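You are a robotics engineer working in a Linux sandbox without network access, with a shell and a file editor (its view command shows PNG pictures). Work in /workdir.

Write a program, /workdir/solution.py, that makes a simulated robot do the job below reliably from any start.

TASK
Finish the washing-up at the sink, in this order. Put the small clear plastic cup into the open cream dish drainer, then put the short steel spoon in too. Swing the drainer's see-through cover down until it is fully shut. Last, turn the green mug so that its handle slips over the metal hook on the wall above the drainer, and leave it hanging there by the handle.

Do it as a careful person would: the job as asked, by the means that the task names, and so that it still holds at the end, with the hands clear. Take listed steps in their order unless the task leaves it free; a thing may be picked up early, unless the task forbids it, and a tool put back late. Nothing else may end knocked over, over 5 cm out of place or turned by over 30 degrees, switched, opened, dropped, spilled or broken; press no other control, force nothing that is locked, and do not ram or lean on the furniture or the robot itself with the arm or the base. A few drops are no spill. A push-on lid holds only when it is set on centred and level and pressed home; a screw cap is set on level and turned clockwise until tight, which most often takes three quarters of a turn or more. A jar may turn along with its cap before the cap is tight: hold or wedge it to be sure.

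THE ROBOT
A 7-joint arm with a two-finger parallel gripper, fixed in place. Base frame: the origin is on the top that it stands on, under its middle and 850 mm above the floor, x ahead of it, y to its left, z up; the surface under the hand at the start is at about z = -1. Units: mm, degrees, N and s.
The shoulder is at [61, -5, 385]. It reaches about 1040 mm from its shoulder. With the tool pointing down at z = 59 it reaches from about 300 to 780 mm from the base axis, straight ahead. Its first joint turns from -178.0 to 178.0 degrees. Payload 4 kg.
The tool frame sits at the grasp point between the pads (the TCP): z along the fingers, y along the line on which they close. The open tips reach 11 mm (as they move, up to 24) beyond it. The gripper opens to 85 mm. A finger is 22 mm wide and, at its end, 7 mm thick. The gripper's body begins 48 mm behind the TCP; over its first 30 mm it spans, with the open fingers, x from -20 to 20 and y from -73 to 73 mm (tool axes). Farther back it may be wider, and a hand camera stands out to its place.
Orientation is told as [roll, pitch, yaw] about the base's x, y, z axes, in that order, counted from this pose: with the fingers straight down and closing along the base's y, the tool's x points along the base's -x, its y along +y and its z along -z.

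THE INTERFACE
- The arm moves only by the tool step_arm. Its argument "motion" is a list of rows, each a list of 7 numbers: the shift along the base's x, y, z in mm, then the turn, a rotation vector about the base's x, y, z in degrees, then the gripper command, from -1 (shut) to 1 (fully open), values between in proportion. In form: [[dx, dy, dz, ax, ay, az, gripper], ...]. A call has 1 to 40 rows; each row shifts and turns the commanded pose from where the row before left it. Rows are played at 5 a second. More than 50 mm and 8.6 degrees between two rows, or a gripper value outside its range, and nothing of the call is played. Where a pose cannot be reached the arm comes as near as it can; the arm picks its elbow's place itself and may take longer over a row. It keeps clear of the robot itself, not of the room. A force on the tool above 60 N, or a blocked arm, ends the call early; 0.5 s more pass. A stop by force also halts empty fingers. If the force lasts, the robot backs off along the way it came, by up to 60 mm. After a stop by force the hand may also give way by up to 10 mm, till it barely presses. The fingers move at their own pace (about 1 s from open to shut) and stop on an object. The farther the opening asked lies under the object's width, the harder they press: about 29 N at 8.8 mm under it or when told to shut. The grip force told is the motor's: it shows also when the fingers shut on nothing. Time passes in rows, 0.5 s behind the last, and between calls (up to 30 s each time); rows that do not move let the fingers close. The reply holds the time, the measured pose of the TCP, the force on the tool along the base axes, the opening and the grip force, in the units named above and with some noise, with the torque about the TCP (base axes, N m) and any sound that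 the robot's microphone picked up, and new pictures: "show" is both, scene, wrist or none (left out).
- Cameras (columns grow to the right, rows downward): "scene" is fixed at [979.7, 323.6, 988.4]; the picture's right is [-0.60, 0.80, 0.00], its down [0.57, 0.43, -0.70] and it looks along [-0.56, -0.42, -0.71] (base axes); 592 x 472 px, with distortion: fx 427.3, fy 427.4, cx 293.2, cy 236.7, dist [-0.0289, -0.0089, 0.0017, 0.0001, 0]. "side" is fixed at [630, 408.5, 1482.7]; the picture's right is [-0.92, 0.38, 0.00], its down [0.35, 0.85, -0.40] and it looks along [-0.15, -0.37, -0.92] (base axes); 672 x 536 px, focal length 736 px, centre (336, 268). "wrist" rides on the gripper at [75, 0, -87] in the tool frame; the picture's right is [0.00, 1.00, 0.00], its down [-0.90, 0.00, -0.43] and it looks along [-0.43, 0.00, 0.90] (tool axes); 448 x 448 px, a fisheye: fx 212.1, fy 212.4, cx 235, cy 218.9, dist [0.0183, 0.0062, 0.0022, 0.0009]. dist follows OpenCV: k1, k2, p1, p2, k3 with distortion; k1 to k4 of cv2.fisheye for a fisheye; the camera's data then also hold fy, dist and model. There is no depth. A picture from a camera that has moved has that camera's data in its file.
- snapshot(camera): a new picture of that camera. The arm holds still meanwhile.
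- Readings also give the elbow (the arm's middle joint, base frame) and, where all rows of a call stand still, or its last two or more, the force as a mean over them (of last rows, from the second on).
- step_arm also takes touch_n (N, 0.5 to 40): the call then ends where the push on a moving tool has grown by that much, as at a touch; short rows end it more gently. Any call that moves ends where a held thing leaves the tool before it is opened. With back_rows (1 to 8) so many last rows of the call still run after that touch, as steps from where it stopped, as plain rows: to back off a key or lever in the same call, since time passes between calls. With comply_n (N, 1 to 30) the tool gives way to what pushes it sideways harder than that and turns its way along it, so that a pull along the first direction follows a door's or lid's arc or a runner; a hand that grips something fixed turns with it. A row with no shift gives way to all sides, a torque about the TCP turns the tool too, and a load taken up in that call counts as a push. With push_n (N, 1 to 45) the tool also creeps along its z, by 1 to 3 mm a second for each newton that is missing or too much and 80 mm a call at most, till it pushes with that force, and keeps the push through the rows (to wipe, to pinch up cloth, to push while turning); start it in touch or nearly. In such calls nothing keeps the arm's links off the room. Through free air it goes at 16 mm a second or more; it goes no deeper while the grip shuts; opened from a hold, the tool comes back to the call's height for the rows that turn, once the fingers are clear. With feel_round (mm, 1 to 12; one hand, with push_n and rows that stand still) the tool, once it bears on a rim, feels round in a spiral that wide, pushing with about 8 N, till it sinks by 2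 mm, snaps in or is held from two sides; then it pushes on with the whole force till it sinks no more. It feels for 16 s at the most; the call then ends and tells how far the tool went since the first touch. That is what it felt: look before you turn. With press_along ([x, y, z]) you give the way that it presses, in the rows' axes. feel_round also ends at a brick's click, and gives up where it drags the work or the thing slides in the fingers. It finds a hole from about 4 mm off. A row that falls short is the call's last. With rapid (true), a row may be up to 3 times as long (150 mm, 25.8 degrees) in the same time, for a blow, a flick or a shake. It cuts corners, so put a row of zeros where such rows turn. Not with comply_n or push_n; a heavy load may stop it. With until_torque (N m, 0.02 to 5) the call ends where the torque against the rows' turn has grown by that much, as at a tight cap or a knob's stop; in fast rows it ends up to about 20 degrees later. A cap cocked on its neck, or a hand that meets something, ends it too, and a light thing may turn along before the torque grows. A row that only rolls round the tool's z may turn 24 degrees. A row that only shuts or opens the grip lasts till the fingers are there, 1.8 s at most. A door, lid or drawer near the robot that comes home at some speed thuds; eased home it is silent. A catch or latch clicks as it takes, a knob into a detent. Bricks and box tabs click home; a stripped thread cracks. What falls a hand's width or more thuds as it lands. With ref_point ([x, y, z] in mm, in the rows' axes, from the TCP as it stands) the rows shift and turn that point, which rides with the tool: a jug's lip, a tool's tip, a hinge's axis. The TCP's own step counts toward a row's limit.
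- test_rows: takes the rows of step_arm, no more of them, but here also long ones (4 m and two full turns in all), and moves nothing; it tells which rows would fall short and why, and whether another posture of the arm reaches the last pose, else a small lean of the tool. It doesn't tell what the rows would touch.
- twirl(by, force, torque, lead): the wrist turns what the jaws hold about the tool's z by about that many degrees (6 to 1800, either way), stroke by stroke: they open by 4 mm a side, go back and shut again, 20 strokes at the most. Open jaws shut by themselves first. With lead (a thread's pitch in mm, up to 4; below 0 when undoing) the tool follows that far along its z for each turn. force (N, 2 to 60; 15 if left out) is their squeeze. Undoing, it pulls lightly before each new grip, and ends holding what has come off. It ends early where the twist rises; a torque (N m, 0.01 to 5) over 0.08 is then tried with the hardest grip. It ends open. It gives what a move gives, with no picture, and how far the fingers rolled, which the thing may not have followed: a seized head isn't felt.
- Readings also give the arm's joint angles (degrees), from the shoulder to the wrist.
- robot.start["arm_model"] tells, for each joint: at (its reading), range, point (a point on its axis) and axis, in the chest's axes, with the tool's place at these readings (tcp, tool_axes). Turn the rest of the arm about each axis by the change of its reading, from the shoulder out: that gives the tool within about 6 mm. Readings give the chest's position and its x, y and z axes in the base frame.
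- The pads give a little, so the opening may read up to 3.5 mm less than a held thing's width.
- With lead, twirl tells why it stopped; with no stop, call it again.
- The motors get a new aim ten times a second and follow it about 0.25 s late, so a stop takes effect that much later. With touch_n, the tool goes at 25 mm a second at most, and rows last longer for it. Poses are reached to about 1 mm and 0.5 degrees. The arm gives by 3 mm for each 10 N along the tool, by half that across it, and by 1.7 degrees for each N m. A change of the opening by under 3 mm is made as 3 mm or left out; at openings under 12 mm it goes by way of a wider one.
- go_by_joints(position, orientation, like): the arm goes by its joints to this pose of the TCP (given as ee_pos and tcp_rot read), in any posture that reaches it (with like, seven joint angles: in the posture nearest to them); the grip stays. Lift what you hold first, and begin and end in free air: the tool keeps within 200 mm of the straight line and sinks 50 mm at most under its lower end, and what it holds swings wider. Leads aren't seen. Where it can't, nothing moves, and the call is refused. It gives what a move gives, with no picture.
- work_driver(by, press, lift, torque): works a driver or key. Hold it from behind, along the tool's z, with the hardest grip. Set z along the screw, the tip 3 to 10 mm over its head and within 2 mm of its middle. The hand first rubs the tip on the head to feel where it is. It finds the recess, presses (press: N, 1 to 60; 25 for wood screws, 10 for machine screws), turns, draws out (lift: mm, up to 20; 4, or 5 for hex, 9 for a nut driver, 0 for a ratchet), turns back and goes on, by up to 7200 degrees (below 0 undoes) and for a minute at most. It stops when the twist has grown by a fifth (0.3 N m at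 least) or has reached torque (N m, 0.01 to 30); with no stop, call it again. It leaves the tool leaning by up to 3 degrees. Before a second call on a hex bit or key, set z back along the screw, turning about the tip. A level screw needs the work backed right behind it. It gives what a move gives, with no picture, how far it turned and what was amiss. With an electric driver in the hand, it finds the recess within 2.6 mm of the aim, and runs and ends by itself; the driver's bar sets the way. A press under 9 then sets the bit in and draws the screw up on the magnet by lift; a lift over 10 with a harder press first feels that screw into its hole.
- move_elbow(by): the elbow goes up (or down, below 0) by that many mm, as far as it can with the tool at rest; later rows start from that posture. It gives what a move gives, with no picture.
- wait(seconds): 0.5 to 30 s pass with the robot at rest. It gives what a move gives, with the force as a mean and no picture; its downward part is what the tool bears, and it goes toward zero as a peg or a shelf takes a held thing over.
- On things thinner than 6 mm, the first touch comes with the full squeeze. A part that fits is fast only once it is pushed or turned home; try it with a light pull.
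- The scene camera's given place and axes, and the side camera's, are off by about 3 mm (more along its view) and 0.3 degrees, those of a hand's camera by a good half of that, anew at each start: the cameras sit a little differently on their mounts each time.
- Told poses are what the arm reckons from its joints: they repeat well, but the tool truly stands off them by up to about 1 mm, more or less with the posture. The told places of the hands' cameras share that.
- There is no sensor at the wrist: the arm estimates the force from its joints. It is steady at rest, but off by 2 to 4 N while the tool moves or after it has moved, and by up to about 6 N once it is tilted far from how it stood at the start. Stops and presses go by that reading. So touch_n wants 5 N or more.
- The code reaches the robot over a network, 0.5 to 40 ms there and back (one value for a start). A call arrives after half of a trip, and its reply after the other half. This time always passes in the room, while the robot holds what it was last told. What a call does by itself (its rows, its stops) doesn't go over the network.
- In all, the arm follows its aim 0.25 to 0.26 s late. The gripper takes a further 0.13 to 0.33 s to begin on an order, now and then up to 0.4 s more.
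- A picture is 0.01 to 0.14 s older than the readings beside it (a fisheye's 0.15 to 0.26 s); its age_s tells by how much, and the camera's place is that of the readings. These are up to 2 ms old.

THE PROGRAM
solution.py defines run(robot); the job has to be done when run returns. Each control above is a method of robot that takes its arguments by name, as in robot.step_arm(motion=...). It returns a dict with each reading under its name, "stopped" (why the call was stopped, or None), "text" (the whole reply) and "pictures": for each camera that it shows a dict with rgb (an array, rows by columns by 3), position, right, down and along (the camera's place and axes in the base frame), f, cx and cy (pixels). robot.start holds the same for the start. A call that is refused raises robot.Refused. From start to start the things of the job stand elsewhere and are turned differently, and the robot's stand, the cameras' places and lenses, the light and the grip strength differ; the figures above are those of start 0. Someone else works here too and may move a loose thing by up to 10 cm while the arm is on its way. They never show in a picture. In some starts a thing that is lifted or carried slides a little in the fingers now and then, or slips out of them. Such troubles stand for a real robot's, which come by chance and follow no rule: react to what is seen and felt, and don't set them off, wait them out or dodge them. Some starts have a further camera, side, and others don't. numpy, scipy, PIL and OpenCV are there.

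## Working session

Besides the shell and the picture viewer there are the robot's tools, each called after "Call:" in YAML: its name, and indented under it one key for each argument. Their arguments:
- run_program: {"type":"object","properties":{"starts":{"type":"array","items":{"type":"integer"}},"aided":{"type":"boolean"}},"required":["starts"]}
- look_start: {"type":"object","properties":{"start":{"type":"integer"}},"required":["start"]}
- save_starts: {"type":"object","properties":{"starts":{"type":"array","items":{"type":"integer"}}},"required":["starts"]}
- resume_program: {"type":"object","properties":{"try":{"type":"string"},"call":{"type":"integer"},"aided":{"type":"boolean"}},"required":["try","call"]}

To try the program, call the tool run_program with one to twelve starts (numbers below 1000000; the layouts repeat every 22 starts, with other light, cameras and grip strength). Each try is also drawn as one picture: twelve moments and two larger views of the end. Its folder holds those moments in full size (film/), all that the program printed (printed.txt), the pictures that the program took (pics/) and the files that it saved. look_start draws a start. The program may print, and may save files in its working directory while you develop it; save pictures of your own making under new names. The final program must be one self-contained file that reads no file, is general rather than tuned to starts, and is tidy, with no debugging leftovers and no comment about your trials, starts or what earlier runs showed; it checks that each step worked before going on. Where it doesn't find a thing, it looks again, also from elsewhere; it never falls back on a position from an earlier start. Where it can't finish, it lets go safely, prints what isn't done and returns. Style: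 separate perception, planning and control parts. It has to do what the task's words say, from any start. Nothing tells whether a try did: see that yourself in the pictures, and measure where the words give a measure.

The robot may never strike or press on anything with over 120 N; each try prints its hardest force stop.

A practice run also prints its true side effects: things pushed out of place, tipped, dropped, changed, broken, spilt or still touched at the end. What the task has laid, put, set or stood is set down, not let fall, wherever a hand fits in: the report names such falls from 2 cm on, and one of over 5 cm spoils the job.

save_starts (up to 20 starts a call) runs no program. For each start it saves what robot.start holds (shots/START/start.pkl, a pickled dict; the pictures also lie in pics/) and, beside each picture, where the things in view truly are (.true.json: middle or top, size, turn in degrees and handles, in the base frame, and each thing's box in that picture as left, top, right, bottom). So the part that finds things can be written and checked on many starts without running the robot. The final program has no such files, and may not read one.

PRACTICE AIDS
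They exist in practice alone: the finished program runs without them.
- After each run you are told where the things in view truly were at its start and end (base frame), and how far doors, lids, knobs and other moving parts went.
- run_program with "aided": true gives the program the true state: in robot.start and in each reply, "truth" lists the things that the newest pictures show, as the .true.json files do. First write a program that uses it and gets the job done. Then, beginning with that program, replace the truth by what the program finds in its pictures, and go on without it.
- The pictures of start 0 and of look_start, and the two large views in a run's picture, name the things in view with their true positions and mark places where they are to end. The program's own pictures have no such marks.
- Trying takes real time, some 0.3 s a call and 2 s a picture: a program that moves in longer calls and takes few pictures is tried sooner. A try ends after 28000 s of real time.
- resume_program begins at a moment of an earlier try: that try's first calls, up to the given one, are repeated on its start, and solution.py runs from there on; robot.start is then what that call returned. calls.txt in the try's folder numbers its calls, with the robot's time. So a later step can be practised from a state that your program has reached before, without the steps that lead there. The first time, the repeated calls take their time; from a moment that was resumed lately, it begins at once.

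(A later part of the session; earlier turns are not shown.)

```bash
cd /workdir && python3 -c "
import pickle,json,numpy as np
for i in range(28):
    s=pickle.load(open(f'shots/{i}/start.pkl','rb'))
    T={}
    for c in s['pictures']:
        for t in json.load(open(f'shots/{i}/pics/000_{c}.true.json'))['things']: T[t['name']]=t
    print(i, s['ee_pos'], s['tcp_rot'], s['joint angles'], s['chest position'], list(s['pictures']))
    for c in ('scene','side'):
        p=s['pictures'][c]; print('    ',c,p['position'],p['along'],p['f'],p['rgb'].shape)
    for n,t in T.items():
        print('    ',n,{k:v for k,v in t.items() if k not in('name','box','moves')})
" > all.txt; grep -E '^[0-9]' all.txt; for k in 'scene' 'side ' 'cup' 'dish dr' 'spoon' 'cover' 'mug' 'hook'; do grep -E "^ .*$k" all.txt | cut -c1-230; done
```

```text
0 [346.5, 119.3, 489.2] [0.0, 0.0, 0.0] [10.9, -0.2, -11.3, 91.5, 0.0, 88.8, 157.8] [-0.1, -0.1, 384.9] ['scene', 'wrist', 'side']
1 [496.3, 29.2, 489.8] [0.0, -0.1, 0.0] [-31.1, 26.5, -60.1, 69.5, 22.9, 95.9, 156.3] [-0.0, 0.0, 384.8] ['scene', 'wrist', 'side']
2 [497.8, -2.9, 488.9] [0.1, 0.0, 0.0] [-37.0, 28.5, -65.3, 69.4, 25.8, 97.0, 158.1] [-0.1, 0.0, 384.7] ['scene', 'wrist', 'side']
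3 [355.9, 95.2, 489.3] [0.0, 0.0, 0.0] [-53.5, 23.5, -101.1, 90.2, 23.1, 94.2, 133.2] [0.1, -0.0, 384.8] ['scene', 'wrist', 'side']
4 [494.4, 47.3, 489.0] [0.0, 0.0, 0.0] [-8.5, 18.5, -21.9, 70.4, 6.8, 92.4, 167.9] [0.1, -0.1, 384.7] ['scene', 'wrist', 'side']
5 [171.2, 287.3, 489.3] [0.0, 0.0, 0.0] [70.7, -0.9, 2.1, 92.1, 0.0, 88.8, 111.4] [-0.0, 0.1, 384.7] ['scene', 'wrist', 'side']
6 [169.9, 288.0, 489.3] [0.0, 0.0, 0.1] [70.0, -0.8, 1.0, 92.1, 0.1, 88.8, 111.2] [0.1, -0.1, 384.9] ['scene', 'wrist', 'side']
7 [497.2, 11.6, 489.5] [0.0, -0.1, 0.0] [-34.2, 27.4, -62.4, 69.4, 24.2, 96.4, 157.6] [-0.0, -0.0, 384.8] ['scene', 'wrist', 'side']
8 [495.4, 40.4, 489.7] [0.1, -0.1, 0.0] [-15.9, 19.8, -32.4, 70.1, 10.4, 92.9, 165.6] [-0.1, 0.1, 384.8] ['scene', 'wrist', 'side']
9 [494.5, 45.6, 489.5] [0.0, -0.1, 0.0] [-33.0, 32.0, -74.2, 69.4, 31.2, 99.3, 147.1] [-0.1, 0.0, 384.9] ['scene', 'wrist', 'side']
10 [495.4, 41.0, 489.9] [0.0, -0.1, 0.0] [-31.3, 28.2, -65.0, 69.5, 25.6, 96.9, 152.5] [0.1, 0.2, 384.8] ['scene', 'wrist', 'side']
11 [486.3, 93.2, 489.2] [0.0, 0.0, 0.0] [-14.2, 21.5, -41.9, 70.0, 14.3, 93.5, 155.3] [-0.1, -0.0, 384.8] ['scene', 'wrist', 'side']
12 [497.6, -4.1, 489.6] [0.0, 0.0, -0.1] [-37.1, 28.4, -65.2, 69.4, 25.8, 97.0, 158.2] [0.1, 0.2, 384.8] ['scene', 'wrist', 'side']
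13 [296.7, 199.0, 340.5] [0.0, 0.0, 0.0] [19.8, 5.8, -21.8, 114.0, 2.5, 60.7, 137.3] [-0.1, -0.2, 385.0] ['scene', 'wrist', 'side']
14 [172.5, 286.6, 489.6] [0.0, 0.0, 0.1] [69.5, -0.9, 1.1, 92.1, 0.0, 88.9, 111.7] [-0.1, 0.1, 384.8] ['scene', 'wrist', 'side']
15 [497.4, -2.3, 489.4] [-0.1, -0.1, -0.1] [135.5, -43.8, 80.7, 72.4, 46.4, 108.9, 140.5] [-0.2, -0.1, 384.8] ['scene', 'wrist', 'side']
16 [496.4, 30.3, 490.0] [0.0, -0.1, -0.1] [-32.5, 28.0, -64.3, 69.4, 25.2, 96.8, 154.1] [0.0, 0.0, 384.9] ['scene', 'wrist', 'side']
17 [497.7, -1.4, 489.5] [0.0, 0.0, 0.0] [19.9, 17.8, 30.1, 71.6, -8.8, 92.8, -171.4] [-0.1, 0.0, 384.7] ['scene', 'wrist', 'side']
18 [495.5, 39.6, 489.9] [0.1, -0.1, 0.0] [-31.4, 28.2, -64.9, 69.4, 25.5, 96.9, 152.8] [-0.1, -0.0, 384.9] ['scene', 'wrist', 'side']
19 [497.5, -1.2, 489.3] [0.0, 0.0, 0.0] [19.8, 17.8, 30.0, 71.6, -8.8, 92.8, -171.4] [-0.1, 0.0, 384.7] ['scene', 'wrist', 'side']
20 [495.7, 34.8, 489.6] [0.0, 0.0, 0.0] [-31.9, 28.1, -64.6, 69.5, 25.4, 96.8, 153.5] [0.1, 0.1, 384.7] ['scene', 'wrist', 'side']
21 [495.0, 40.7, 489.1] [0.0, 0.0, 0.0] [-31.3, 28.3, -64.9, 69.5, 25.6, 96.9, 152.5] [0.1, 0.1, 384.7] ['scene', 'wrist', 'side']
22 [346.7, 118.8, 489.1] [0.0, 0.0, 0.0] [26.7, -0.6, 4.4, 91.9, 0.1, 88.8, 157.6] [0.1, -0.1, 384.7] ['scene', 'wrist', 'side']
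23 [496.1, 29.3, 489.4] [0.1, 0.0, 0.0] [-16.5, 19.7, -31.0, 70.1, 9.9, 92.8, 167.5] [-0.1, -0.0, 384.6] ['scene', 'wrist', 'side']
24 [497.8, -2.1, 489.8] [0.1, -0.1, 0.1] [-37.0, 28.4, -65.3, 69.4, 25.8, 97.0, 158.2] [0.2, 0.0, 384.9] ['scene', 'wrist', 'side']
25 [355.5, 95.1, 489.4] [0.0, 0.0, 0.0] [-53.5, 23.5, -101.1, 90.2, 23.1, 94.2, 133.2] [-0.1, -0.1, 384.7] ['scene', 'wrist', 'side']
26 [494.6, 46.4, 488.7] [0.0, 0.0, 0.0] [-8.5, 18.5, -21.8, 70.3, 6.8, 92.4, 168.0] [0.0, -0.0, 384.7] ['scene', 'wrist', 'side']
27 [171.3, 287.5, 489.2] [0.0, 0.0, 0.0] [69.6, -0.9, 1.0, 92.1, 0.0, 88.8, 111.4] [0.0, -0.0, 384.8] ['scene', 'wrist', 'side']
     scene [979.7 323.6 988.4] [-0.564  -0.423  -0.7093] 427.3 (472, 592, 3)
     scene [604.5 888.6 920.7] [-0.248  -0.7199 -0.6483] 423.5 (472, 592, 3)
     scene [773.8 779.4 920.2] [-0.3861 -0.6616 -0.6428] 442.6 (472, 592, 3)
     scene [ 798.4  335.6 1055.5] [-0.3536 -0.5083 -0.7852] 439.1 (472, 592, 3)
     scene [761.8 902.  818.9] [-0.3919 -0.7339 -0.5548] 404.6 (472, 592, 3)
     scene [647.7 900.2 903.3] [-0.3067 -0.7015 -0.6433] 405.1 (472, 592, 3)
     scene [ 740.7 1140.6 1195. ] [-0.2734 -0.6684 -0.6917] 557.5 (472, 592, 3)
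     scene [620.1 859.5 972.5] [-0.204  -0.6919 -0.6926] 436.3 (472, 592, 3)
     scene [ 425.8 1030.8 1303.4] [-0.0595 -0.645  -0.7618] 606.8 (472, 592, 3)
     scene [  96.2  651.6 1070. ] [ 0.2722 -0.5238 -0.8072] 419.5 (472, 592, 3)
     scene [  63.3  901.2 1335.8] [ 0.2199 -0.5536 -0.8032] 594.7 (472, 592, 3)
     scene [ 192.9  782.9 1068.8] [ 0.1563 -0.5652 -0.81  ] 411.0 (472, 592, 3)
     scene [ 867.3 1185.   978.9] [-0.3554 -0.7669 -0.5344] 564.3 (472, 592, 3)
     scene [ 628.8 1145.8 1187.5] [-0.221  -0.7047 -0.6742] 583.8 (472, 592, 3)
     scene [ 795.2 1253.6  960.8] [-0.3471 -0.7859 -0.5117] 582.7 (472, 592, 3)
     scene [ 685.2 1138.2 1128.6] [-0.2236 -0.7376 -0.6372] 580.7 (472, 592, 3)
     scene [763.3 892.9 840.3] [-0.3963 -0.722  -0.5671] 421.2 (472, 592, 3)
     scene [ 400.4  755.7 1039.4] [-0.0465 -0.6234 -0.7805] 419.1 (472, 592, 3)
     scene [565.2 839.4 985.6] [-0.2132 -0.6797 -0.7018] 439.6 (472, 592, 3)
     scene [ 429.6 1056.  1240.7] [-0.0482 -0.6832 -0.7286] 582.2 (472, 592, 3)
     scene [ 613.6  784.2 1018.2] [-0.2496 -0.6075 -0.7541] 409.7 (472, 592, 3)
     scene [514.6 905.7 975.5] [-0.1315 -0.7011 -0.7008] 422.3 (472, 592, 3)
     scene [1130.5  138.5  942.7] [-0.7008 -0.2417 -0.6712] 418.3 (472, 592, 3)
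     scene [640.2 880.7 915.7] [-0.2789 -0.7112 -0.6453] 421.6 (472, 592, 3)
     scene [ 404.5  980.3 1306.1] [-0.0316 -0.6355 -0.7715] 618.2 (472, 592, 3)
     scene [992.2 263.9 990.2] [-0.5722 -0.4078 -0.7116] 430.8 (472, 592, 3)
     scene [578.1 893.5 923.3] [-0.2177 -0.7158 -0.6636] 403.4 (472, 592, 3)
     scene [730.3 860.1 898.6] [-0.3861 -0.6669 -0.6373] 409.4 (472, 592, 3)
     side [ 630.   408.5 1482.7] [-0.154  -0.3719 -0.9154] 736.3 (536, 672, 3)
     side [ 162.4  398.8 1181.7] [ 0.2391 -0.2625 -0.9348] 566.2 (536, 672, 3)
     side [ 369.9  322.9 1215.5] [-0.0112 -0.1795 -0.9837] 645.1 (536, 672, 3)
     side [ 580.7 -205.4 1222.6] [-0.1706  0.1345 -0.9761] 510.7 (536, 672, 3)
     side [ 131.3  406.2 1173. ] [ 0.2913 -0.2635 -0.9196] 549.3 (536, 672, 3)
     side [ 142.7  460.7 1185.4] [ 0.1998 -0.288  -0.9366] 579.5 (536, 672, 3)
     side [ 207.8  761.1 1482.2] [ 0.1034 -0.3938 -0.9134] 736.3 (536, 672, 3)
     side [ 543.5  293.  1221.7] [-0.1045 -0.0906 -0.9904] 523.7 (536, 672, 3)
     side [ 274.7  447.2 1197.7] [ 0.053  -0.3026 -0.9516] 595.2 (536, 672, 3)
     side [ 637.  303. 1198.] [-0.3398 -0.0889 -0.9363] 513.0 (536, 672, 3)
     side [ 319.9  307.6 1224.7] [ 0.0069 -0.1289 -0.9916] 636.5 (536, 672, 3)
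     side [ 177.5  190.2 1192.6] [ 0.2349  0.0996 -0.9669] 567.2 (536, 672, 3)
     side [ 458.2  322.7 1216.9] [-0.1114 -0.1405 -0.9838] 566.3 (536, 672, 3)
     side [ -61.2  486.  1487. ] [ 0.3483 -0.1991 -0.916 ] 736.3 (536, 672, 3)
     side [ 284.8  363.7 1225.8] [ 0.0253 -0.1548 -0.9876] 589.5 (536, 672, 3)
     side [ 368.4  543.3 1161. ] [-0.0183 -0.4196 -0.9075] 543.8 (536, 672, 3)
     side [ 251.   477.8 1185. ] [ 0.0984 -0.3321 -0.9381] 597.1 (536, 672, 3)
     side [  68.2  484.  1488.8] [ 0.2798 -0.26   -0.9242] 736.3 (536, 672, 3)
     side [ 139.9  412.3 1173. ] [ 0.2733 -0.2765 -0.9213] 554.5 (536, 672, 3)
     side [ 549.3  341.8 1206.1] [-0.1549 -0.2107 -0.9652] 610.1 (536, 672, 3)
     side [ 295.   254.9 1221.8] [ 0.0727 -0.0961 -0.9927] 678.7 (536, 672, 3)
     side [  46.9  540.3 1486. ] [ 0.3091 -0.2455 -0.9188] 736.3 (536, 672, 3)
     side [ 640.2  -97.7 1222.3] [-0.2184 -0.012  -0.9758] 595.7 (536, 672, 3)
     side [ 267.8  393.5 1206. ] [ 0.0583 -0.249  -0.9667] 643.7 (536, 672, 3)
     side [ 302.9  314.3 1209.6] [ 0.0606 -0.186  -0.9807] 689.0 (536, 672, 3)
     side [ 396.8  187.3 1169.4] [ 0.0727 -0.3823 -0.9212] 523.8 (536, 672, 3)
     side [ 157.5  281.3 1195.6] [ 0.2804 -0.0744 -0.957 ] 530.3 (536, 672, 3)
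     side [ 230.   428.9 1210. ] [ 0.0739 -0.246  -0.9664] 583.1 (536, 672, 3)
     clear plastic cup {'centre': [729.0, 51.0, 44.0], 'size': [76.0, 74.0, 81.0], 'yaw': -93.0, 'tilt': 0, 'foot_top_z': [3.0, 84.0]}
     clear plastic cup {'centre': [524.0, 459.0, 44.0], 'size': [76.0, 74.0, 81.0], 'yaw': 65.0, 'tilt': 0, 'foot_top_z': [3.0, 84.0]}
     clear plastic cup {'centre': [409.0, 448.0, 44.0], 'size': [76.0, 74.0, 81.0], 'yaw': 48.0, 'tilt': 0, 'foot_top_z': [3.0, 84.0]}
     clear plastic cup {'centre': [684.0, 61.0, 44.0], 'size': [76.0, 74.0, 81.0], 'yaw': 20.0, 'tilt': 0, 'foot_top_z': [3.0, 84.0]}
     clear plastic cup {'centre': [409.0, 534.0, 44.0], 'size': [76.0, 74.0, 81.0], 'yaw': -162.0, 'tilt': 0, 'foot_top_z': [3.0, 84.0]}
     clear plastic cup {'centre': [375.0, 559.0, 44.0], 'size': [76.0, 74.0, 81.0], 'yaw': -81.0, 'tilt': 0, 'foot_top_z': [3.0, 84.0]}
     clear plastic cup {'centre': [426.0, 592.0, 44.0], 'size': [76.0, 74.0, 81.0], 'yaw': 87.0, 'tilt': 0, 'foot_top_z': [3.0, 84.0]}
     clear plastic cup {'centre': [453.0, 490.0, 44.0], 'size': [76.0, 74.0, 81.0], 'yaw': 60.0, 'tilt': 0, 'foot_top_z': [3.0, 84.0]}
     clear plastic cup {'centre': [370.0, 489.0, 44.0], 'size': [76.0, 74.0, 81.0], 'yaw': 99.0, 'tilt': 0, 'foot_top_z': [3.0, 84.0]}
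     clear plastic cup {'centre': [373.0, 516.0, 44.0], 'size': [76.0, 74.0, 81.0], 'yaw': 123.0, 'tilt': 0, 'foot_top_z': [3.0, 84.0]}
     clear plastic cup {'centre': [384.0, 490.0, 44.0], 'size': [76.0, 74.0, 81.0], 'yaw': -133.0, 'tilt': 0, 'foot_top_z': [3.0, 84.0]}
     clear plastic cup {'centre': [387.0, 609.0, 44.0], 'size': [76.0, 74.0, 81.0], 'yaw': 46.0, 'tilt': 0, 'foot_top_z': [3.0, 84.0]}
     clear plastic cup {'centre': [510.0, 494.0, 44.0], 'size': [76.0, 74.0, 81.0], 'yaw': 120.0, 'tilt': 0, 'foot_top_z': [3.0, 84.0]}
     clear plastic cup {'centre': [354.0, 534.0, 44.0], 'size': [76.0, 74.0, 81.0], 'yaw': -54.0, 'tilt': 0, 'foot_top_z': [3.0, 84.0]}
     clear plastic cup {'centre': [380.0, 540.0, 44.0], 'size': [76.0, 74.0, 81.0], 'yaw': -8.0, 'tilt': 0, 'foot_top_z': [3.0, 84.0]}
     clear plastic cup {'centre': [455.0, 474.0, 44.0], 'size': [76.0, 74.0, 81.0], 'yaw': -66.0, 'tilt': 0, 'foot_top_z': [3.0, 84.0]}
     clear plastic cup {'centre': [500.0, 462.0, 44.0], 'size': [76.0, 74.0, 81.0], 'yaw': -75.0, 'tilt': 0, 'foot_top_z': [3.0, 84.0]}
     clear plastic cup {'centre': [438.0, 492.0, 44.0], 'size': [76.0, 74.0, 81.0], 'yaw': -33.0, 'tilt': 0, 'foot_top_z': [3.0, 84.0]}
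     clear plastic cup {'centre': [375.0, 482.0, 44.0], 'size': [76.0, 74.0, 81.0], 'yaw': -114.0, 'tilt': 0, 'foot_top_z': [3.0, 84.0]}
     clear plastic cup {'centre': [441.0, 482.0, 44.0], 'size': [76.0, 74.0, 81.0], 'yaw': 140.0, 'tilt': 0, 'foot_top_z': [3.0, 84.0]}
     clear plastic cup {'centre': [485.0, 502.0, 44.0], 'size': [76.0, 74.0, 81.0], 'yaw': 159.0, 'tilt': 0, 'foot_top_z': [3.0, 84.0]}
     clear plastic cup {'centre': [513.0, 528.0, 44.0], 'size': [76.0, 74.0, 81.0], 'yaw': 36.0, 'tilt': 0, 'foot_top_z': [3.0, 84.0]}
     clear plastic cup {'centre': [729.0, 51.0, 44.0], 'size': [76.0, 74.0, 81.0], 'yaw': -93.0, 'tilt': 0, 'foot_top_z': [3.0, 84.0]}
     clear plastic cup {'centre': [524.0, 459.0, 44.0], 'size': [76.0, 74.0, 81.0], 'yaw': 65.0, 'tilt': 0, 'foot_top_z': [3.0, 84.0]}
     clear plastic cup {'centre': [409.0, 448.0, 44.0], 'size': [76.0, 74.0, 81.0], 'yaw': 48.0, 'tilt': 0, 'foot_top_z': [3.0, 84.0]}
     clear plastic cup {'centre': [684.0, 61.0, 44.0], 'size': [76.0, 74.0, 81.0], 'yaw': 20.0, 'tilt': 0, 'foot_top_z': [3.0, 84.0]}
     clear plastic cup {'centre': [409.0, 534.0, 44.0], 'size': [76.0, 74.0, 81.0], 'yaw': -162.0, 'tilt': 0, 'foot_top_z': [3.0, 84.0]}
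     clear plastic cup {'centre': [375.0, 559.0, 44.0], 'size': [76.0, 74.0, 81.0], 'yaw': -81.0, 'tilt': 0, 'foot_top_z': [3.0, 84.0]}
     dish drainer {'top': [388.0, -88.0, 18.0], 'size': [180.0, 130.0], 'yaw': -90.0}
     dish drainer {'top': [337.0, 141.0, 18.0], 'size': [180.0, 130.0], 'yaw': -45.0}
     dish drainer {'top': [372.0, 106.0, 18.0], 'size': [180.0, 130.0], 'yaw': -45.0}
     covered dish drainer {'centre': [471.0, 134.0, 140.0], 'size': [368.0, 378.0, 273.0], 'yaw': -45.0, 'tilt': 0, 'foot_top_z': [3.0, 276.0]}
     dish drainer {'top': [388.0, -138.0, 18.0], 'size': [180.0, 130.0], 'yaw': -90.0}
     dish drainer {'top': [337.0, 141.0, 18.0], 'size': [180.0, 130.0], 'yaw': -45.0}
     covered dish drainer {'centre': [436.0, 170.0, 140.0], 'size': [368.0, 378.0, 273.0], 'yaw': -45.0, 'tilt': 0, 'foot_top_z': [3.0, 276.0]}
     dish drainer {'top': [301.0, 177.0, 18.0], 'size': [180.0, 130.0], 'yaw': -45.0}
     dish drainer {'top': [337.0, 212.0, 18.0], 'size': [180.0, 130.0], 'yaw': -45.0}
     dish drainer {'top': [407.0, 141.0, 18.0], 'size': [180.0, 130.0], 'yaw': -45.0}
     dish drainer {'top': [337.0, 141.0, 18.0], 'size': [180.0, 130.0], 'yaw': -45.0}
     covered dish drainer {'centre': [436.0, 170.0, 140.0], 'size': [368.0, 378.0, 273.0], 'yaw': -45.0, 'tilt': 0, 'foot_top_z': [3.0, 276.0]}
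     dish drainer {'top': [337.0, 141.0, 18.0], 'size': [180.0, 130.0], 'yaw': -45.0}
     covered dish drainer {'centre': [436.0, 170.0, 140.0], 'size': [368.0, 378.0, 273.0], 'yaw': -45.0, 'tilt': 0, 'foot_top_z': [3.0, 276.0]}
     dish drainer {'top': [337.0, 141.0, 18.0], 'size': [180.0, 130.0], 'yaw': -45.0}
     covered dish drainer {'centre': [436.0, 170.0, 140.0], 'size': [368.0, 378.0, 273.0], 'yaw': -45.0, 'tilt': 0, 'foot_top_z': [3.0, 276.0]}
     dish drainer {'top': [337.0, 212.0, 18.0], 'size': [180.0, 130.0], 'yaw': -45.0}
     dish drainer {'top': [372.0, 106.0, 18.0], 'size': [180.0, 130.0], 'yaw': -45.0}
     covered dish drainer {'centre': [471.0, 134.0, 140.0], 'size': [368.0, 378.0, 273.0], 'yaw': -45.0, 'tilt': 0, 'foot_top_z': [3.0, 276.0]}
     dish drainer {'top': [301.0, 177.0, 18.0], 'size': [180.0, 130.0], 'yaw': -45.0}
     covered dish drainer {'centre': [400.0, 205.0, 140.0], 'size': [368.0, 378.0, 273.0], 'yaw': -45.0, 'tilt': 0, 'foot_top_z': [3.0, 276.0]}
     dish drainer {'top': [301.0, 177.0, 18.0], 'size': [180.0, 130.0], 'yaw': -45.0}
     dish drainer {'top': [372.0, 106.0, 18.0], 'size': [180.0, 130.0], 'yaw': -45.0}
     covered dish drainer {'centre': [471.0, 134.0, 140.0], 'size': [368.0, 378.0, 273.0], 'yaw': -45.0, 'tilt': 0, 'foot_top_z': [3.0, 276.0]}
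     dish drainer {'top': [337.0, 141.0, 18.0], 'size': [180.0, 130.0], 'yaw': -45.0}
     dish drainer {'top': [372.0, 106.0, 18.0], 'size': [180.0, 130.0], 'yaw': -45.0}
     covered dish drainer {'centre': [471.0, 134.0, 140.0], 'size': [368.0, 378.0, 273.0], 'yaw': -45.0, 'tilt': 0, 'foot_top_z': [3.0, 276.0]}
     dish drainer {'top': [337.0, 141.0, 18.0], 'size': [180.0, 130.0], 'yaw': -45.0}
     covered dish drainer {'centre': [436.0, 170.0, 140.0], 'size': [368.0, 378.0, 273.0], 'yaw': -45.0, 'tilt': 0, 'foot_top_z': [3.0, 276.0]}
     dish drainer {'top': [372.0, 106.0, 18.0], 'size': [180.0, 130.0], 'yaw': -45.0}
< truncated lines 143-169 >
...7.0]}
     short steel spoon {'centre': [302.0, 434.0, 7.0], 'size': [40.0, 127.0, 11.0], 'yaw': 45.0, 'tilt': 4, 'foot_top_z': [-3.0, 17.0]}
     short steel spoon {'centre': [337.0, 398.0, 7.0], 'size': [40.0, 127.0, 11.0], 'yaw': 45.0, 'tilt': 4, 'foot_top_z': [-3.0, 17.0]}
     short steel spoon {'centre': [302.0, 434.0, 7.0], 'size': [40.0, 127.0, 11.0], 'yaw': 45.0, 'tilt': 4, 'foot_top_z': [-3.0, 17.0]}
     short steel spoon {'centre': [337.0, 398.0, 7.0], 'size': [40.0, 127.0, 11.0], 'yaw': 45.0, 'tilt': 4, 'foot_top_z': [-3.0, 17.0]}
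     short steel spoon {'centre': [302.0, 434.0, 7.0], 'size': [40.0, 127.0, 11.0], 'yaw': 45.0, 'tilt': 4, 'foot_top_z': [-3.0, 17.0]}
     short steel spoon {'centre': [337.0, 469.0, 7.0], 'size': [40.0, 127.0, 11.0], 'yaw': 45.0, 'tilt': 4, 'foot_top_z': [-3.0, 17.0]}
     short steel spoon {'centre': [570.0, 143.0, 7.0], 'size': [40.0, 127.0, 11.0], 'yaw': 0.0, 'tilt': 4, 'foot_top_z': [-3.0, 17.0]}
     short steel spoon {'centre': [302.0, 434.0, 7.0], 'size': [40.0, 127.0, 11.0], 'yaw': 45.0, 'tilt': 4, 'foot_top_z': [-3.0, 17.0]}
     short steel spoon {'centre': [337.0, 398.0, 7.0], 'size': [40.0, 127.0, 11.0], 'yaw': 45.0, 'tilt': 4, 'foot_top_z': [-3.0, 17.0]}
     short steel spoon {'centre': [570.0, 93.0, 7.0], 'size': [40.0, 127.0, 11.0], 'yaw': 0.0, 'tilt': 4, 'foot_top_z': [-3.0, 17.0]}
     short steel spoon {'centre': [302.0, 434.0, 7.0], 'size': [40.0, 127.0, 11.0], 'yaw': 45.0, 'tilt': 4, 'foot_top_z': [-3.0, 17.0]}
     short steel spoon {'centre': [266.0, 469.0, 7.0], 'size': [40.0, 127.0, 11.0], 'yaw': 45.0, 'tilt': 4, 'foot_top_z': [-3.0, 17.0]}
     drainer cover {'centre': [478.0, -163.0, 421.0], 'handles': [[478.0, -118.0, 545.0]], 'axis': [1.0, 0.0, 0.0], 'pivot': [478.0, -168.0, 279.0], 'now': 112.0, 'shut_open': [0.0, 112.0]}
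     drainer cover {'centre': [453.0, 152.0, 421.0], 'handles': [[421.0, 184.0, 545.0]], 'axis': [0.71, 0.71, 0.0], 'pivot': [457.0, 148.0, 279.0], 'now': 112.0, 'shut_open': [0.0, 112.0]}
     drainer cover {'centre': [488.0, 117.0, 421.0], 'handles': [[457.0, 148.0, 545.0]], 'axis': [0.71, 0.71, 0.0], 'pivot': [492.0, 113.0, 279.0], 'now': 112.0, 'shut_open': [0.0, 112.0]}
     covered dish drainer {'centre': [471.0, 134.0, 140.0], 'size': [368.0, 378.0, 273.0], 'yaw': -45.0, 'tilt': 0, 'foot_top_z': [3.0, 276.0]}
     drainer cover {'centre': [478.0, -213.0, 421.0], 'handles': [[478.0, -168.0, 545.0]], 'axis': [1.0, 0.0, 0.0], 'pivot': [478.0, -218.0, 279.0], 'now': 112.0, 'shut_open': [0.0, 112.0]}
     drainer cover {'centre': [453.0, 152.0, 421.0], 'handles': [[421.0, 184.0, 545.0]], 'axis': [0.71, 0.71, 0.0], 'pivot': [457.0, 148.0, 279.0], 'now': 112.0, 'shut_open': [0.0, 112.0]}
     covered dish drainer {'centre': [436.0, 170.0, 140.0], 'size': [368.0, 378.0, 273.0], 'yaw': -45.0, 'tilt': 0, 'foot_top_z': [3.0, 276.0]}
     drainer cover {'centre': [418.0, 188.0, 421.0], 'handles': [[386.0, 219.0, 545.0]], 'axis': [0.71, 0.71, 0.0], 'pivot': [421.0, 184.0, 279.0], 'now': 112.0, 'shut_open': [0.0, 112.0]}
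     drainer cover {'centre': [453.0, 223.0, 421.0], 'handles': [[421.0, 255.0, 545.0]], 'axis': [0.71, 0.71, 0.0], 'pivot': [457.0, 219.0, 279.0], 'now': 112.0, 'shut_open': [0.0, 112.0]}
     drainer cover {'centre': [524.0, 152.0, 421.0], 'handles': [[492.0, 184.0, 545.0]], 'axis': [0.71, 0.71, 0.0], 'pivot': [528.0, 148.0, 279.0], 'now': 112.0, 'shut_open': [0.0, 112.0]}
     drainer cover {'centre': [453.0, 152.0, 421.0], 'handles': [[421.0, 184.0, 545.0]], 'axis': [0.71, 0.71, 0.0], 'pivot': [457.0, 148.0, 279.0], 'now': 112.0, 'shut_open': [0.0, 112.0]}
     covered dish drainer {'centre': [436.0, 170.0, 140.0], 'size': [368.0, 378.0, 273.0], 'yaw': -45.0, 'tilt': 0, 'foot_top_z': [3.0, 276.0]}
     drainer cover {'centre': [453.0, 152.0, 421.0], 'handles': [[421.0, 184.0, 545.0]], 'axis': [0.71, 0.71, 0.0], 'pivot': [457.0, 148.0, 279.0], 'now': 112.0, 'shut_open': [0.0, 112.0]}
     covered dish drainer {'centre': [436.0, 170.0, 140.0], 'size': [368.0, 378.0, 273.0], 'yaw': -45.0, 'tilt': 0, 'foot_top_z': [3.0, 276.0]}
     drainer cover {'centre': [453.0, 152.0, 421.0], 'handles': [[421.0, 184.0, 545.0]], 'axis': [0.71, 0.71, 0.0], 'pivot': [457.0, 148.0, 279.0], 'now': 112.0, 'shut_open': [0.0, 112.0]}
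     covered dish drainer {'centre': [436.0, 170.0, 140.0], 'size': [368.0, 378.0, 273.0], 'yaw': -45.0, 'tilt': 0, 'foot_top_z': [3.0, 276.0]}
     drainer cover {'centre': [453.0, 223.0, 421.0], 'handles': [[421.0, 255.0, 545.0]], 'axis': [0.71, 0.71, 0.0], 'pivot': [457.0, 219.0, 279.0], 'now': 112.0, 'shut_open': [0.0, 112.0]}
     drainer cover {'centre': [488.0, 117.0, 421.0], 'handles': [[457.0, 148.0, 545.0]], 'axis': [0.71, 0.71, 0.0], 'pivot': [492.0, 113.0, 279.0], 'now': 112.0, 'shut_open': [0.0, 112.0]}
     covered dish drainer {'centre': [471.0, 134.0, 140.0], 'size': [368.0, 378.0, 273.0], 'yaw': -45.0, 'tilt': 0, 'foot_top_z': [3.0, 276.0]}
     drainer cover {'centre': [418.0, 188.0, 421.0], 'handles': [[386.0, 219.0, 545.0]], 'axis': [0.71, 0.71, 0.0], 'pivot': [421.0, 184.0, 279.0], 'now': 112.0, 'shut_open': [0.0, 112.0]}
     covered dish drainer {'centre': [400.0, 205.0, 140.0], 'size': [368.0, 378.0, 273.0], 'yaw': -45.0, 'tilt': 0, 'foot_top_z': [3.0, 276.0]}
     drainer cover {'centre': [418.0, 188.0, 421.0], 'handles': [[386.0, 219.0, 545.0]], 'axis': [0.71, 0.71, 0.0], 'pivot': [421.0, 184.0, 279.0], 'now': 112.0, 'shut_open': [0.0, 112.0]}
     drainer cover {'centre': [488.0, 117.0, 421.0], 'handles': [[457.0, 148.0, 545.0]], 'axis': [0.71, 0.71, 0.0], 'pivot': [492.0, 113.0, 279.0], 'now': 112.0, 'shut_open': [0.0, 112.0]}
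     covered dish drainer {'centre': [471.0, 134.0, 140.0], 'size': [368.0, 378.0, 273.0], 'yaw': -45.0, 'tilt': 0, 'foot_top_z': [3.0, 276.0]}
     drainer cover {'centre': [453.0, 152.0, 421.0], 'handles': [[421.0, 184.0, 545.0]], 'axis': [0.71, 0.71, 0.0], 'pivot': [457.0, 148.0, 279.0], 'now': 112.0, 'shut_open': [0.0, 112.0]}
     drainer cover {'centre': [488.0, 117.0, 421.0], 'handles': [[457.0, 148.0, 545.0]], 'axis': [0.71, 0.71, 0.0], 'pivot': [492.0, 113.0, 279.0], 'now': 112.0, 'shut_open': [0.0, 112.0]}
     covered dish drainer {'centre': [471.0, 134.0, 140.0], 'size': [368.0, 378.0, 273.0], 'yaw': -45.0, 'tilt': 0, 'foot_top_z': [3.0, 276.0]}
     drainer cover {'centre': [453.0, 152.0, 421.0], 'handles': [[421.0, 184.0, 545.0]], 'axis': [0.71, 0.71, 0.0], 'pivot': [457.0, 148.0, 279.0], 'now': 112.0, 'shut_open': [0.0, 112.0]}
     covered dish drainer {'centre': [436.0, 170.0, 140.0], 'size': [368.0, 378.0, 273.0], 'yaw': -45.0, 'tilt': 0, 'foot_top_z': [3.0, 276.0]}
     drainer cover {'centre': [488.0, 117.0, 421.0], 'handles': [[457.0, 148.0, 545.0]], 'axis': [0.71, 0.71, 0.0], 'pivot': [492.0, 113.0, 279.0], 'now': 112.0, 'shut_open': [0.0, 112.0]}
     covered dish drainer {'centre': [471.0, 134.0, 140.0], 'size': [368.0, 378.0, 273.0], 'yaw': -45.0, 'tilt': 0, 'foot_top_z': [3.0, 276.0]}
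     drainer cover {'centre': [453.0, 152.0, 421.0], 'handles': [[421.0, 184.0, 545.0]], 'axis': [0.71, 0.71, 0.0], 'pivot': [457.0, 148.0, 279.0], 'now': 112.0, 'shut_open': [0.0, 112.0]}
     drainer cover {'centre': [488.0, 188.0, 421.0], 'handles': [[457.0, 219.0, 545.0]], 'axis': [0.71, 0.71, 0.0], 'pivot': [492.0, 184.0, 279.0], 'now': 112.0, 'shut_open': [0.0, 112.0]}
     drainer cover {'centre': [478.0, -163.0, 421.0], 'handles': [[478.0, -118.0, 545.0]], 'axis': [1.0, 0.0, 0.0], 'pivot': [478.0, -168.0, 279.0], 'now': 112.0, 'shut_open': [0.0, 112.0]}
     drainer cover {'centre': [453.0, 152.0, 421.0], 'handles': [[421.0, 184.0, 545.0]], 'axis': [0.71, 0.71, 0.0], 'pivot': [457.0, 148.0, 279.0], 'now': 112.0, 'shut_open': [0.0, 112.0]}
     drainer cover {'centre': [488.0, 117.0, 421.0], 'handles': [[457.0, 148.0, 545.0]], 'axis': [0.71, 0.71, 0.0], 'pivot': [492.0, 113.0, 279.0], 'now': 112.0, 'shut_open': [0.0, 112.0]}
     covered dish drainer {'centre': [471.0, 134.0, 140.0], 'size': [368.0, 378.0, 273.0], 'yaw': -45.0, 'tilt': 0, 'foot_top_z': [3.0, 276.0]}
     drainer cover {'centre': [478.0, -213.0, 421.0], 'handles': [[478.0, -168.0, 545.0]], 'axis': [1.0, 0.0, 0.0], 'pivot': [478.0, -218.0, 279.0], 'now': 112.0, 'shut_open': [0.0, 112.0]}
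     drainer cover {'centre': [453.0, 152.0, 421.0], 'handles': [[421.0, 184.0, 545.0]], 'axis': [0.71, 0.71, 0.0], 'pivot': [457.0, 148.0, 279.0], 'now': 112.0, 'shut_open': [0.0, 112.0]}
     covered dish drainer {'centre': [436.0, 170.0, 140.0], 'size': [368.0, 378.0, 273.0], 'yaw': -45.0, 'tilt': 0, 'foot_top_z': [3.0, 276.0]}
     drainer cover {'centre': [418.0, 188.0, 421.0], 'handles': [[386.0, 219.0, 545.0]], 'axis': [0.71, 0.71, 0.0], 'pivot': [421.0, 184.0, 279.0], 'now': 112.0, 'shut_open': [0.0, 112.0]}
     enamel mug {'centre': [743.0, -105.0, 42.0], 'size': [111.0, 80.0, 78.0], 'yaw': 95.0, 'tilt': 0, 'foot_top_z': [3.0, 81.0]}
     enamel mug {'centre': [598.0, 364.0, 42.0], 'size': [111.0, 80.0, 78.0], 'yaw': -45.0, 'tilt': 0, 'foot_top_z': [3.0, 81.0]}
     enamel mug {'centre': [633.0, 329.0, 42.0], 'size': [111.0, 80.0, 78.0], 'yaw': -45.0, 'tilt': 0, 'foot_top_z': [3.0, 81.0]}
     enamel mug {'centre': [762.0, -197.0, 42.0], 'size': [111.0, 80.0, 78.0], 'yaw': -87.0, 'tilt': 0, 'foot_top_z': [3.0, 81.0]}
     enamel mug {'centre': [563.0, 411.0, 42.0], 'size': [111.0, 80.0, 78.0], 'yaw': -58.0, 'tilt': 0, 'foot_top_z': [3.0, 81.0]}
     enamel mug {'centre': [562.0, 399.0, 42.0], 'size': [111.0, 80.0, 78.0], 'yaw': -45.0, 'tilt': 0, 'foot_top_z': [3.0, 81.0]}
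     enamel mug {'centre': [598.0, 435.0, 42.0], 'size': [111.0, 80.0, 78.0], 'yaw': -45.0, 'tilt': 0, 'foot_top_z': [3.0, 81.0]}
     enamel mug {'centre': [647.0, 406.0, 42.0], 'size': [111.0, 80.0, 78.0], 'yaw': -119.0, 'tilt': 0, 'foot_top_z': [3.0, 81.0]}
     enamel mug {'centre': [608.0, 378.0, 42.0], 'size': [111.0, 80.0, 78.0], 'yaw': -21.0, 'tilt': 0, 'foot_top_z': [3.0, 81.0]}
     enamel mug {'centre': [580.0, 397.0, 42.0], 'size': [111.0, 80.0, 78.0], 'yaw': -35.0, 'tilt': 0, 'foot_top_z': [3.0, 81.0]}
     enamel mug {'centre': [589.0, 380.0, 42.0], 'size': [111.0, 80.0, 78.0], 'yaw': -56.0, 'tilt': 0, 'foot_top_z': [3.0, 81.0]}
     enamel mug {'centre': [558.0, 499.0, 42.0], 'size': [111.0, 80.0, 78.0], 'yaw': 126.0, 'tilt': 0, 'foot_top_z': [3.0, 81.0]}
     enamel mug {'centre': [633.0, 329.0, 42.0], 'size': [111.0, 80.0, 78.0], 'yaw': -45.0, 'tilt': 0, 'foot_top_z': [3.0, 81.0]}
     enamel mug {'centre': [543.0, 431.0, 42.0], 'size': [111.0, 80.0, 78.0], 'yaw': -56.0, 'tilt': 0, 'foot_top_z': [3.0, 81.0]}
     enamel mug {'centre': [562.0, 399.0, 42.0], 'size': [111.0, 80.0, 78.0], 'yaw': -45.0, 'tilt': 0, 'foot_top_z': [3.0, 81.0]}
     enamel mug {'centre': [643.0, 362.0, 42.0], 'size': [111.0, 80.0, 78.0], 'yaw': 140.0, 'tilt': 0, 'foot_top_z': [3.0, 81.0]}
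     enamel mug {'centre': [616.0, 392.0, 42.0], 'size': [111.0, 80.0, 78.0], 'yaw': 130.0, 'tilt': 0, 'foot_top_z': [3.0, 81.0]}
     enamel mug {'centre': [648.0, 326.0, 42.0], 'size': [111.0, 80.0, 78.0], 'yaw': -47.0, 'tilt': 0, 'foot_top_z': [3.0, 81.0]}
     enamel mug {'centre': [591.0, 386.0, 42.0], 'size': [111.0, 80.0, 78.0], 'yaw': 158.0, 'tilt': 0, 'foot_top_z': [3.0, 81.0]}
     enamel mug {'centre': [633.0, 329.0, 42.0], 'size': [111.0, 80.0, 78.0], 'yaw': -45.0, 'tilt': 0, 'foot_top_z': [3.0, 81.0]}
     enamel mug {'centre': [598.0, 364.0, 42.0], 'size': [111.0, 80.0, 78.0], 'yaw': -45.0, 'tilt': 0, 'foot_top_z': [3.0, 81.0]}
     enamel mug {'centre': [668.0, 405.0, 42.0], 'size': [111.0, 80.0, 78.0], 'yaw': -59.0, 'tilt': 0, 'foot_top_z': [3.0, 81.0]}
     enamel mug {'centre': [743.0, -105.0, 42.0], 'size': [111.0, 80.0, 78.0], 'yaw': 95.0, 'tilt': 0, 'foot_top_z': [3.0, 81.0]}
     enamel mug {'centre': [598.0, 364.0, 42.0], 'size': [111.0, 80.0, 78.0], 'yaw': -45.0, 'tilt': 0, 'foot_top_z': [3.0, 81.0]}
     enamel mug {'centre': [633.0, 329.0, 42.0], 'size': [111.0, 80.0, 78.0], 'yaw': -45.0, 'tilt': 0, 'foot_top_z': [3.0, 81.0]}
     enamel mug {'centre': [762.0, -197.0, 42.0], 'size': [111.0, 80.0, 78.0], 'yaw': -87.0, 'tilt': 0, 'foot_top_z': [3.0, 81.0]}
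     enamel mug {'centre': [563.0, 411.0, 42.0], 'size': [111.0, 80.0, 78.0], 'yaw': -58.0, 'tilt': 0, 'foot_top_z': [3.0, 81.0]}
     enamel mug {'centre': [562.0, 399.0, 42.0], 'size': [111.0, 80.0, 78.0], 'yaw': -45.0, 'tilt': 0, 'foot_top_z': [3.0, 81.0]}
     drainer wall hook {'top': [550.0, -318.0, 486.0], 'size': [8.0, 28.0], 'yaw': -180.0}
     drainer wall hook {'top': [614.0, 93.0, 486.0], 'size': [8.0, 28.0], 'yaw': -135.0}
     drainer wall hook {'top': [649.0, 58.0, 486.0], 'size': [8.0, 28.0], 'yaw': -135.0}
     drainer wall hook {'top': [550.0, -368.0, 486.0], 'size': [8.0, 28.0], 'yaw': -180.0}
     drainer wall hook {'top': [614.0, 93.0, 486.0], 'size': [8.0, 28.0], 'yaw': -135.0}
     drainer wall hook {'top': [578.0, 129.0, 486.0], 'size': [8.0, 28.0], 'yaw': -135.0}
     drainer wall hook {'top': [614.0, 164.0, 486.0], 'size': [8.0, 28.0], 'yaw': -135.0}
     drainer wall hook {'top': [684.0, 93.0, 486.0], 'size': [8.0, 28.0], 'yaw': -135.0}
     drainer wall hook {'top': [614.0, 93.0, 486.0], 'size': [8.0, 28.0], 'yaw': -135.0}
     drainer wall hook {'top': [614.0, 93.0, 486.0], 'size': [8.0, 28.0], 'yaw': -135.0}
     drainer wall hook {'top': [614.0, 93.0, 486.0], 'size': [8.0, 28.0], 'yaw': -135.0}
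     drainer wall hook {'top': [614.0, 164.0, 486.0], 'size': [8.0, 28.0], 'yaw': -135.0}
     drainer wall hook {'top': [649.0, 58.0, 486.0], 'size': [8.0, 28.0], 'yaw': -135.0}
     drainer wall hook {'top': [578.0, 129.0, 486.0], 'size': [8.0, 28.0], 'yaw': -135.0}
     drainer wall hook {'top': [578.0, 129.0, 486.0], 'size': [8.0, 28.0], 'yaw': -135.0}
     drainer wall hook {'top': [649.0, 58.0, 486.0], 'size': [8.0, 28.0], 'yaw': -135.0}
     drainer wall hook {'top': [614.0, 93.0, 486.0], 'size': [8.0, 28.0], 'yaw': -135.0}
     drainer wall hook {'top': [649.0, 58.0, 486.0], 'size': [8.0, 28.0], 'yaw': -135.0}
     drainer wall hook {'top': [614.0, 93.0, 486.0], 'size': [8.0, 28.0], 'yaw': -135.0}
     drainer wall hook {'top': [649.0, 58.0, 486.0], 'size': [8.0, 28.0], 'yaw': -135.0}
     drainer wall hook {'top': [614.0, 93.0, 486.0], 'size': [8.0, 28.0], 'yaw': -135.0}
     drainer wall hook {'top': [649.0, 129.0, 486.0], 'size': [8.0, 28.0], 'yaw': -135.0}
     drainer wall hook {'top': [550.0, -318.0, 486.0], 'size': [8.0, 28.0], 'yaw': -180.0}
     drainer wall hook {'top': [614.0, 93.0, 486.0], 'size': [8.0, 28.0], 'yaw': -135.0}
     drainer wall hook {'top': [649.0, 58.0, 486.0], 'size': [8.0, 28.0], 'yaw': -135.0}
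     drainer wall hook {'top': [550.0, -368.0, 486.0], 'size': [8.0, 28.0], 'yaw': -180.0}
     drainer wall hook {'top': [614.0, 93.0, 486.0], 'size': [8.0, 28.0], 'yaw': -135.0}
     drainer wall hook {'top': [578.0, 129.0, 486.0], 'size': [8.0, 28.0], 'yaw': -135.0}
```

```bash
cd /workdir && mkdir -p view && python3 -c "
import cv2,numpy as np
for cam in ('scene','side','wrist'):
  for part in range(2):
    ims=[cv2.resize(cv2.imread(f'shots/{i}/pics/000_{cam}.png'),(500,400) if cam!='wrist' else (448,448),interpolation=cv2.INTER_AREA) for i in range(part*12,part*12+12)]
    for k,im in enumerate(ims): cv2.putText(im,str(part*12+k),(5,25),0,0.9,(0,0,255),2)
    cv2.imwrite(f'view/m_{cam}_{part}.png',np.vstack([np.hstack(ims[r*4:r*4+4]) for r in range(3)]))
"
```

```text
(no output)
```

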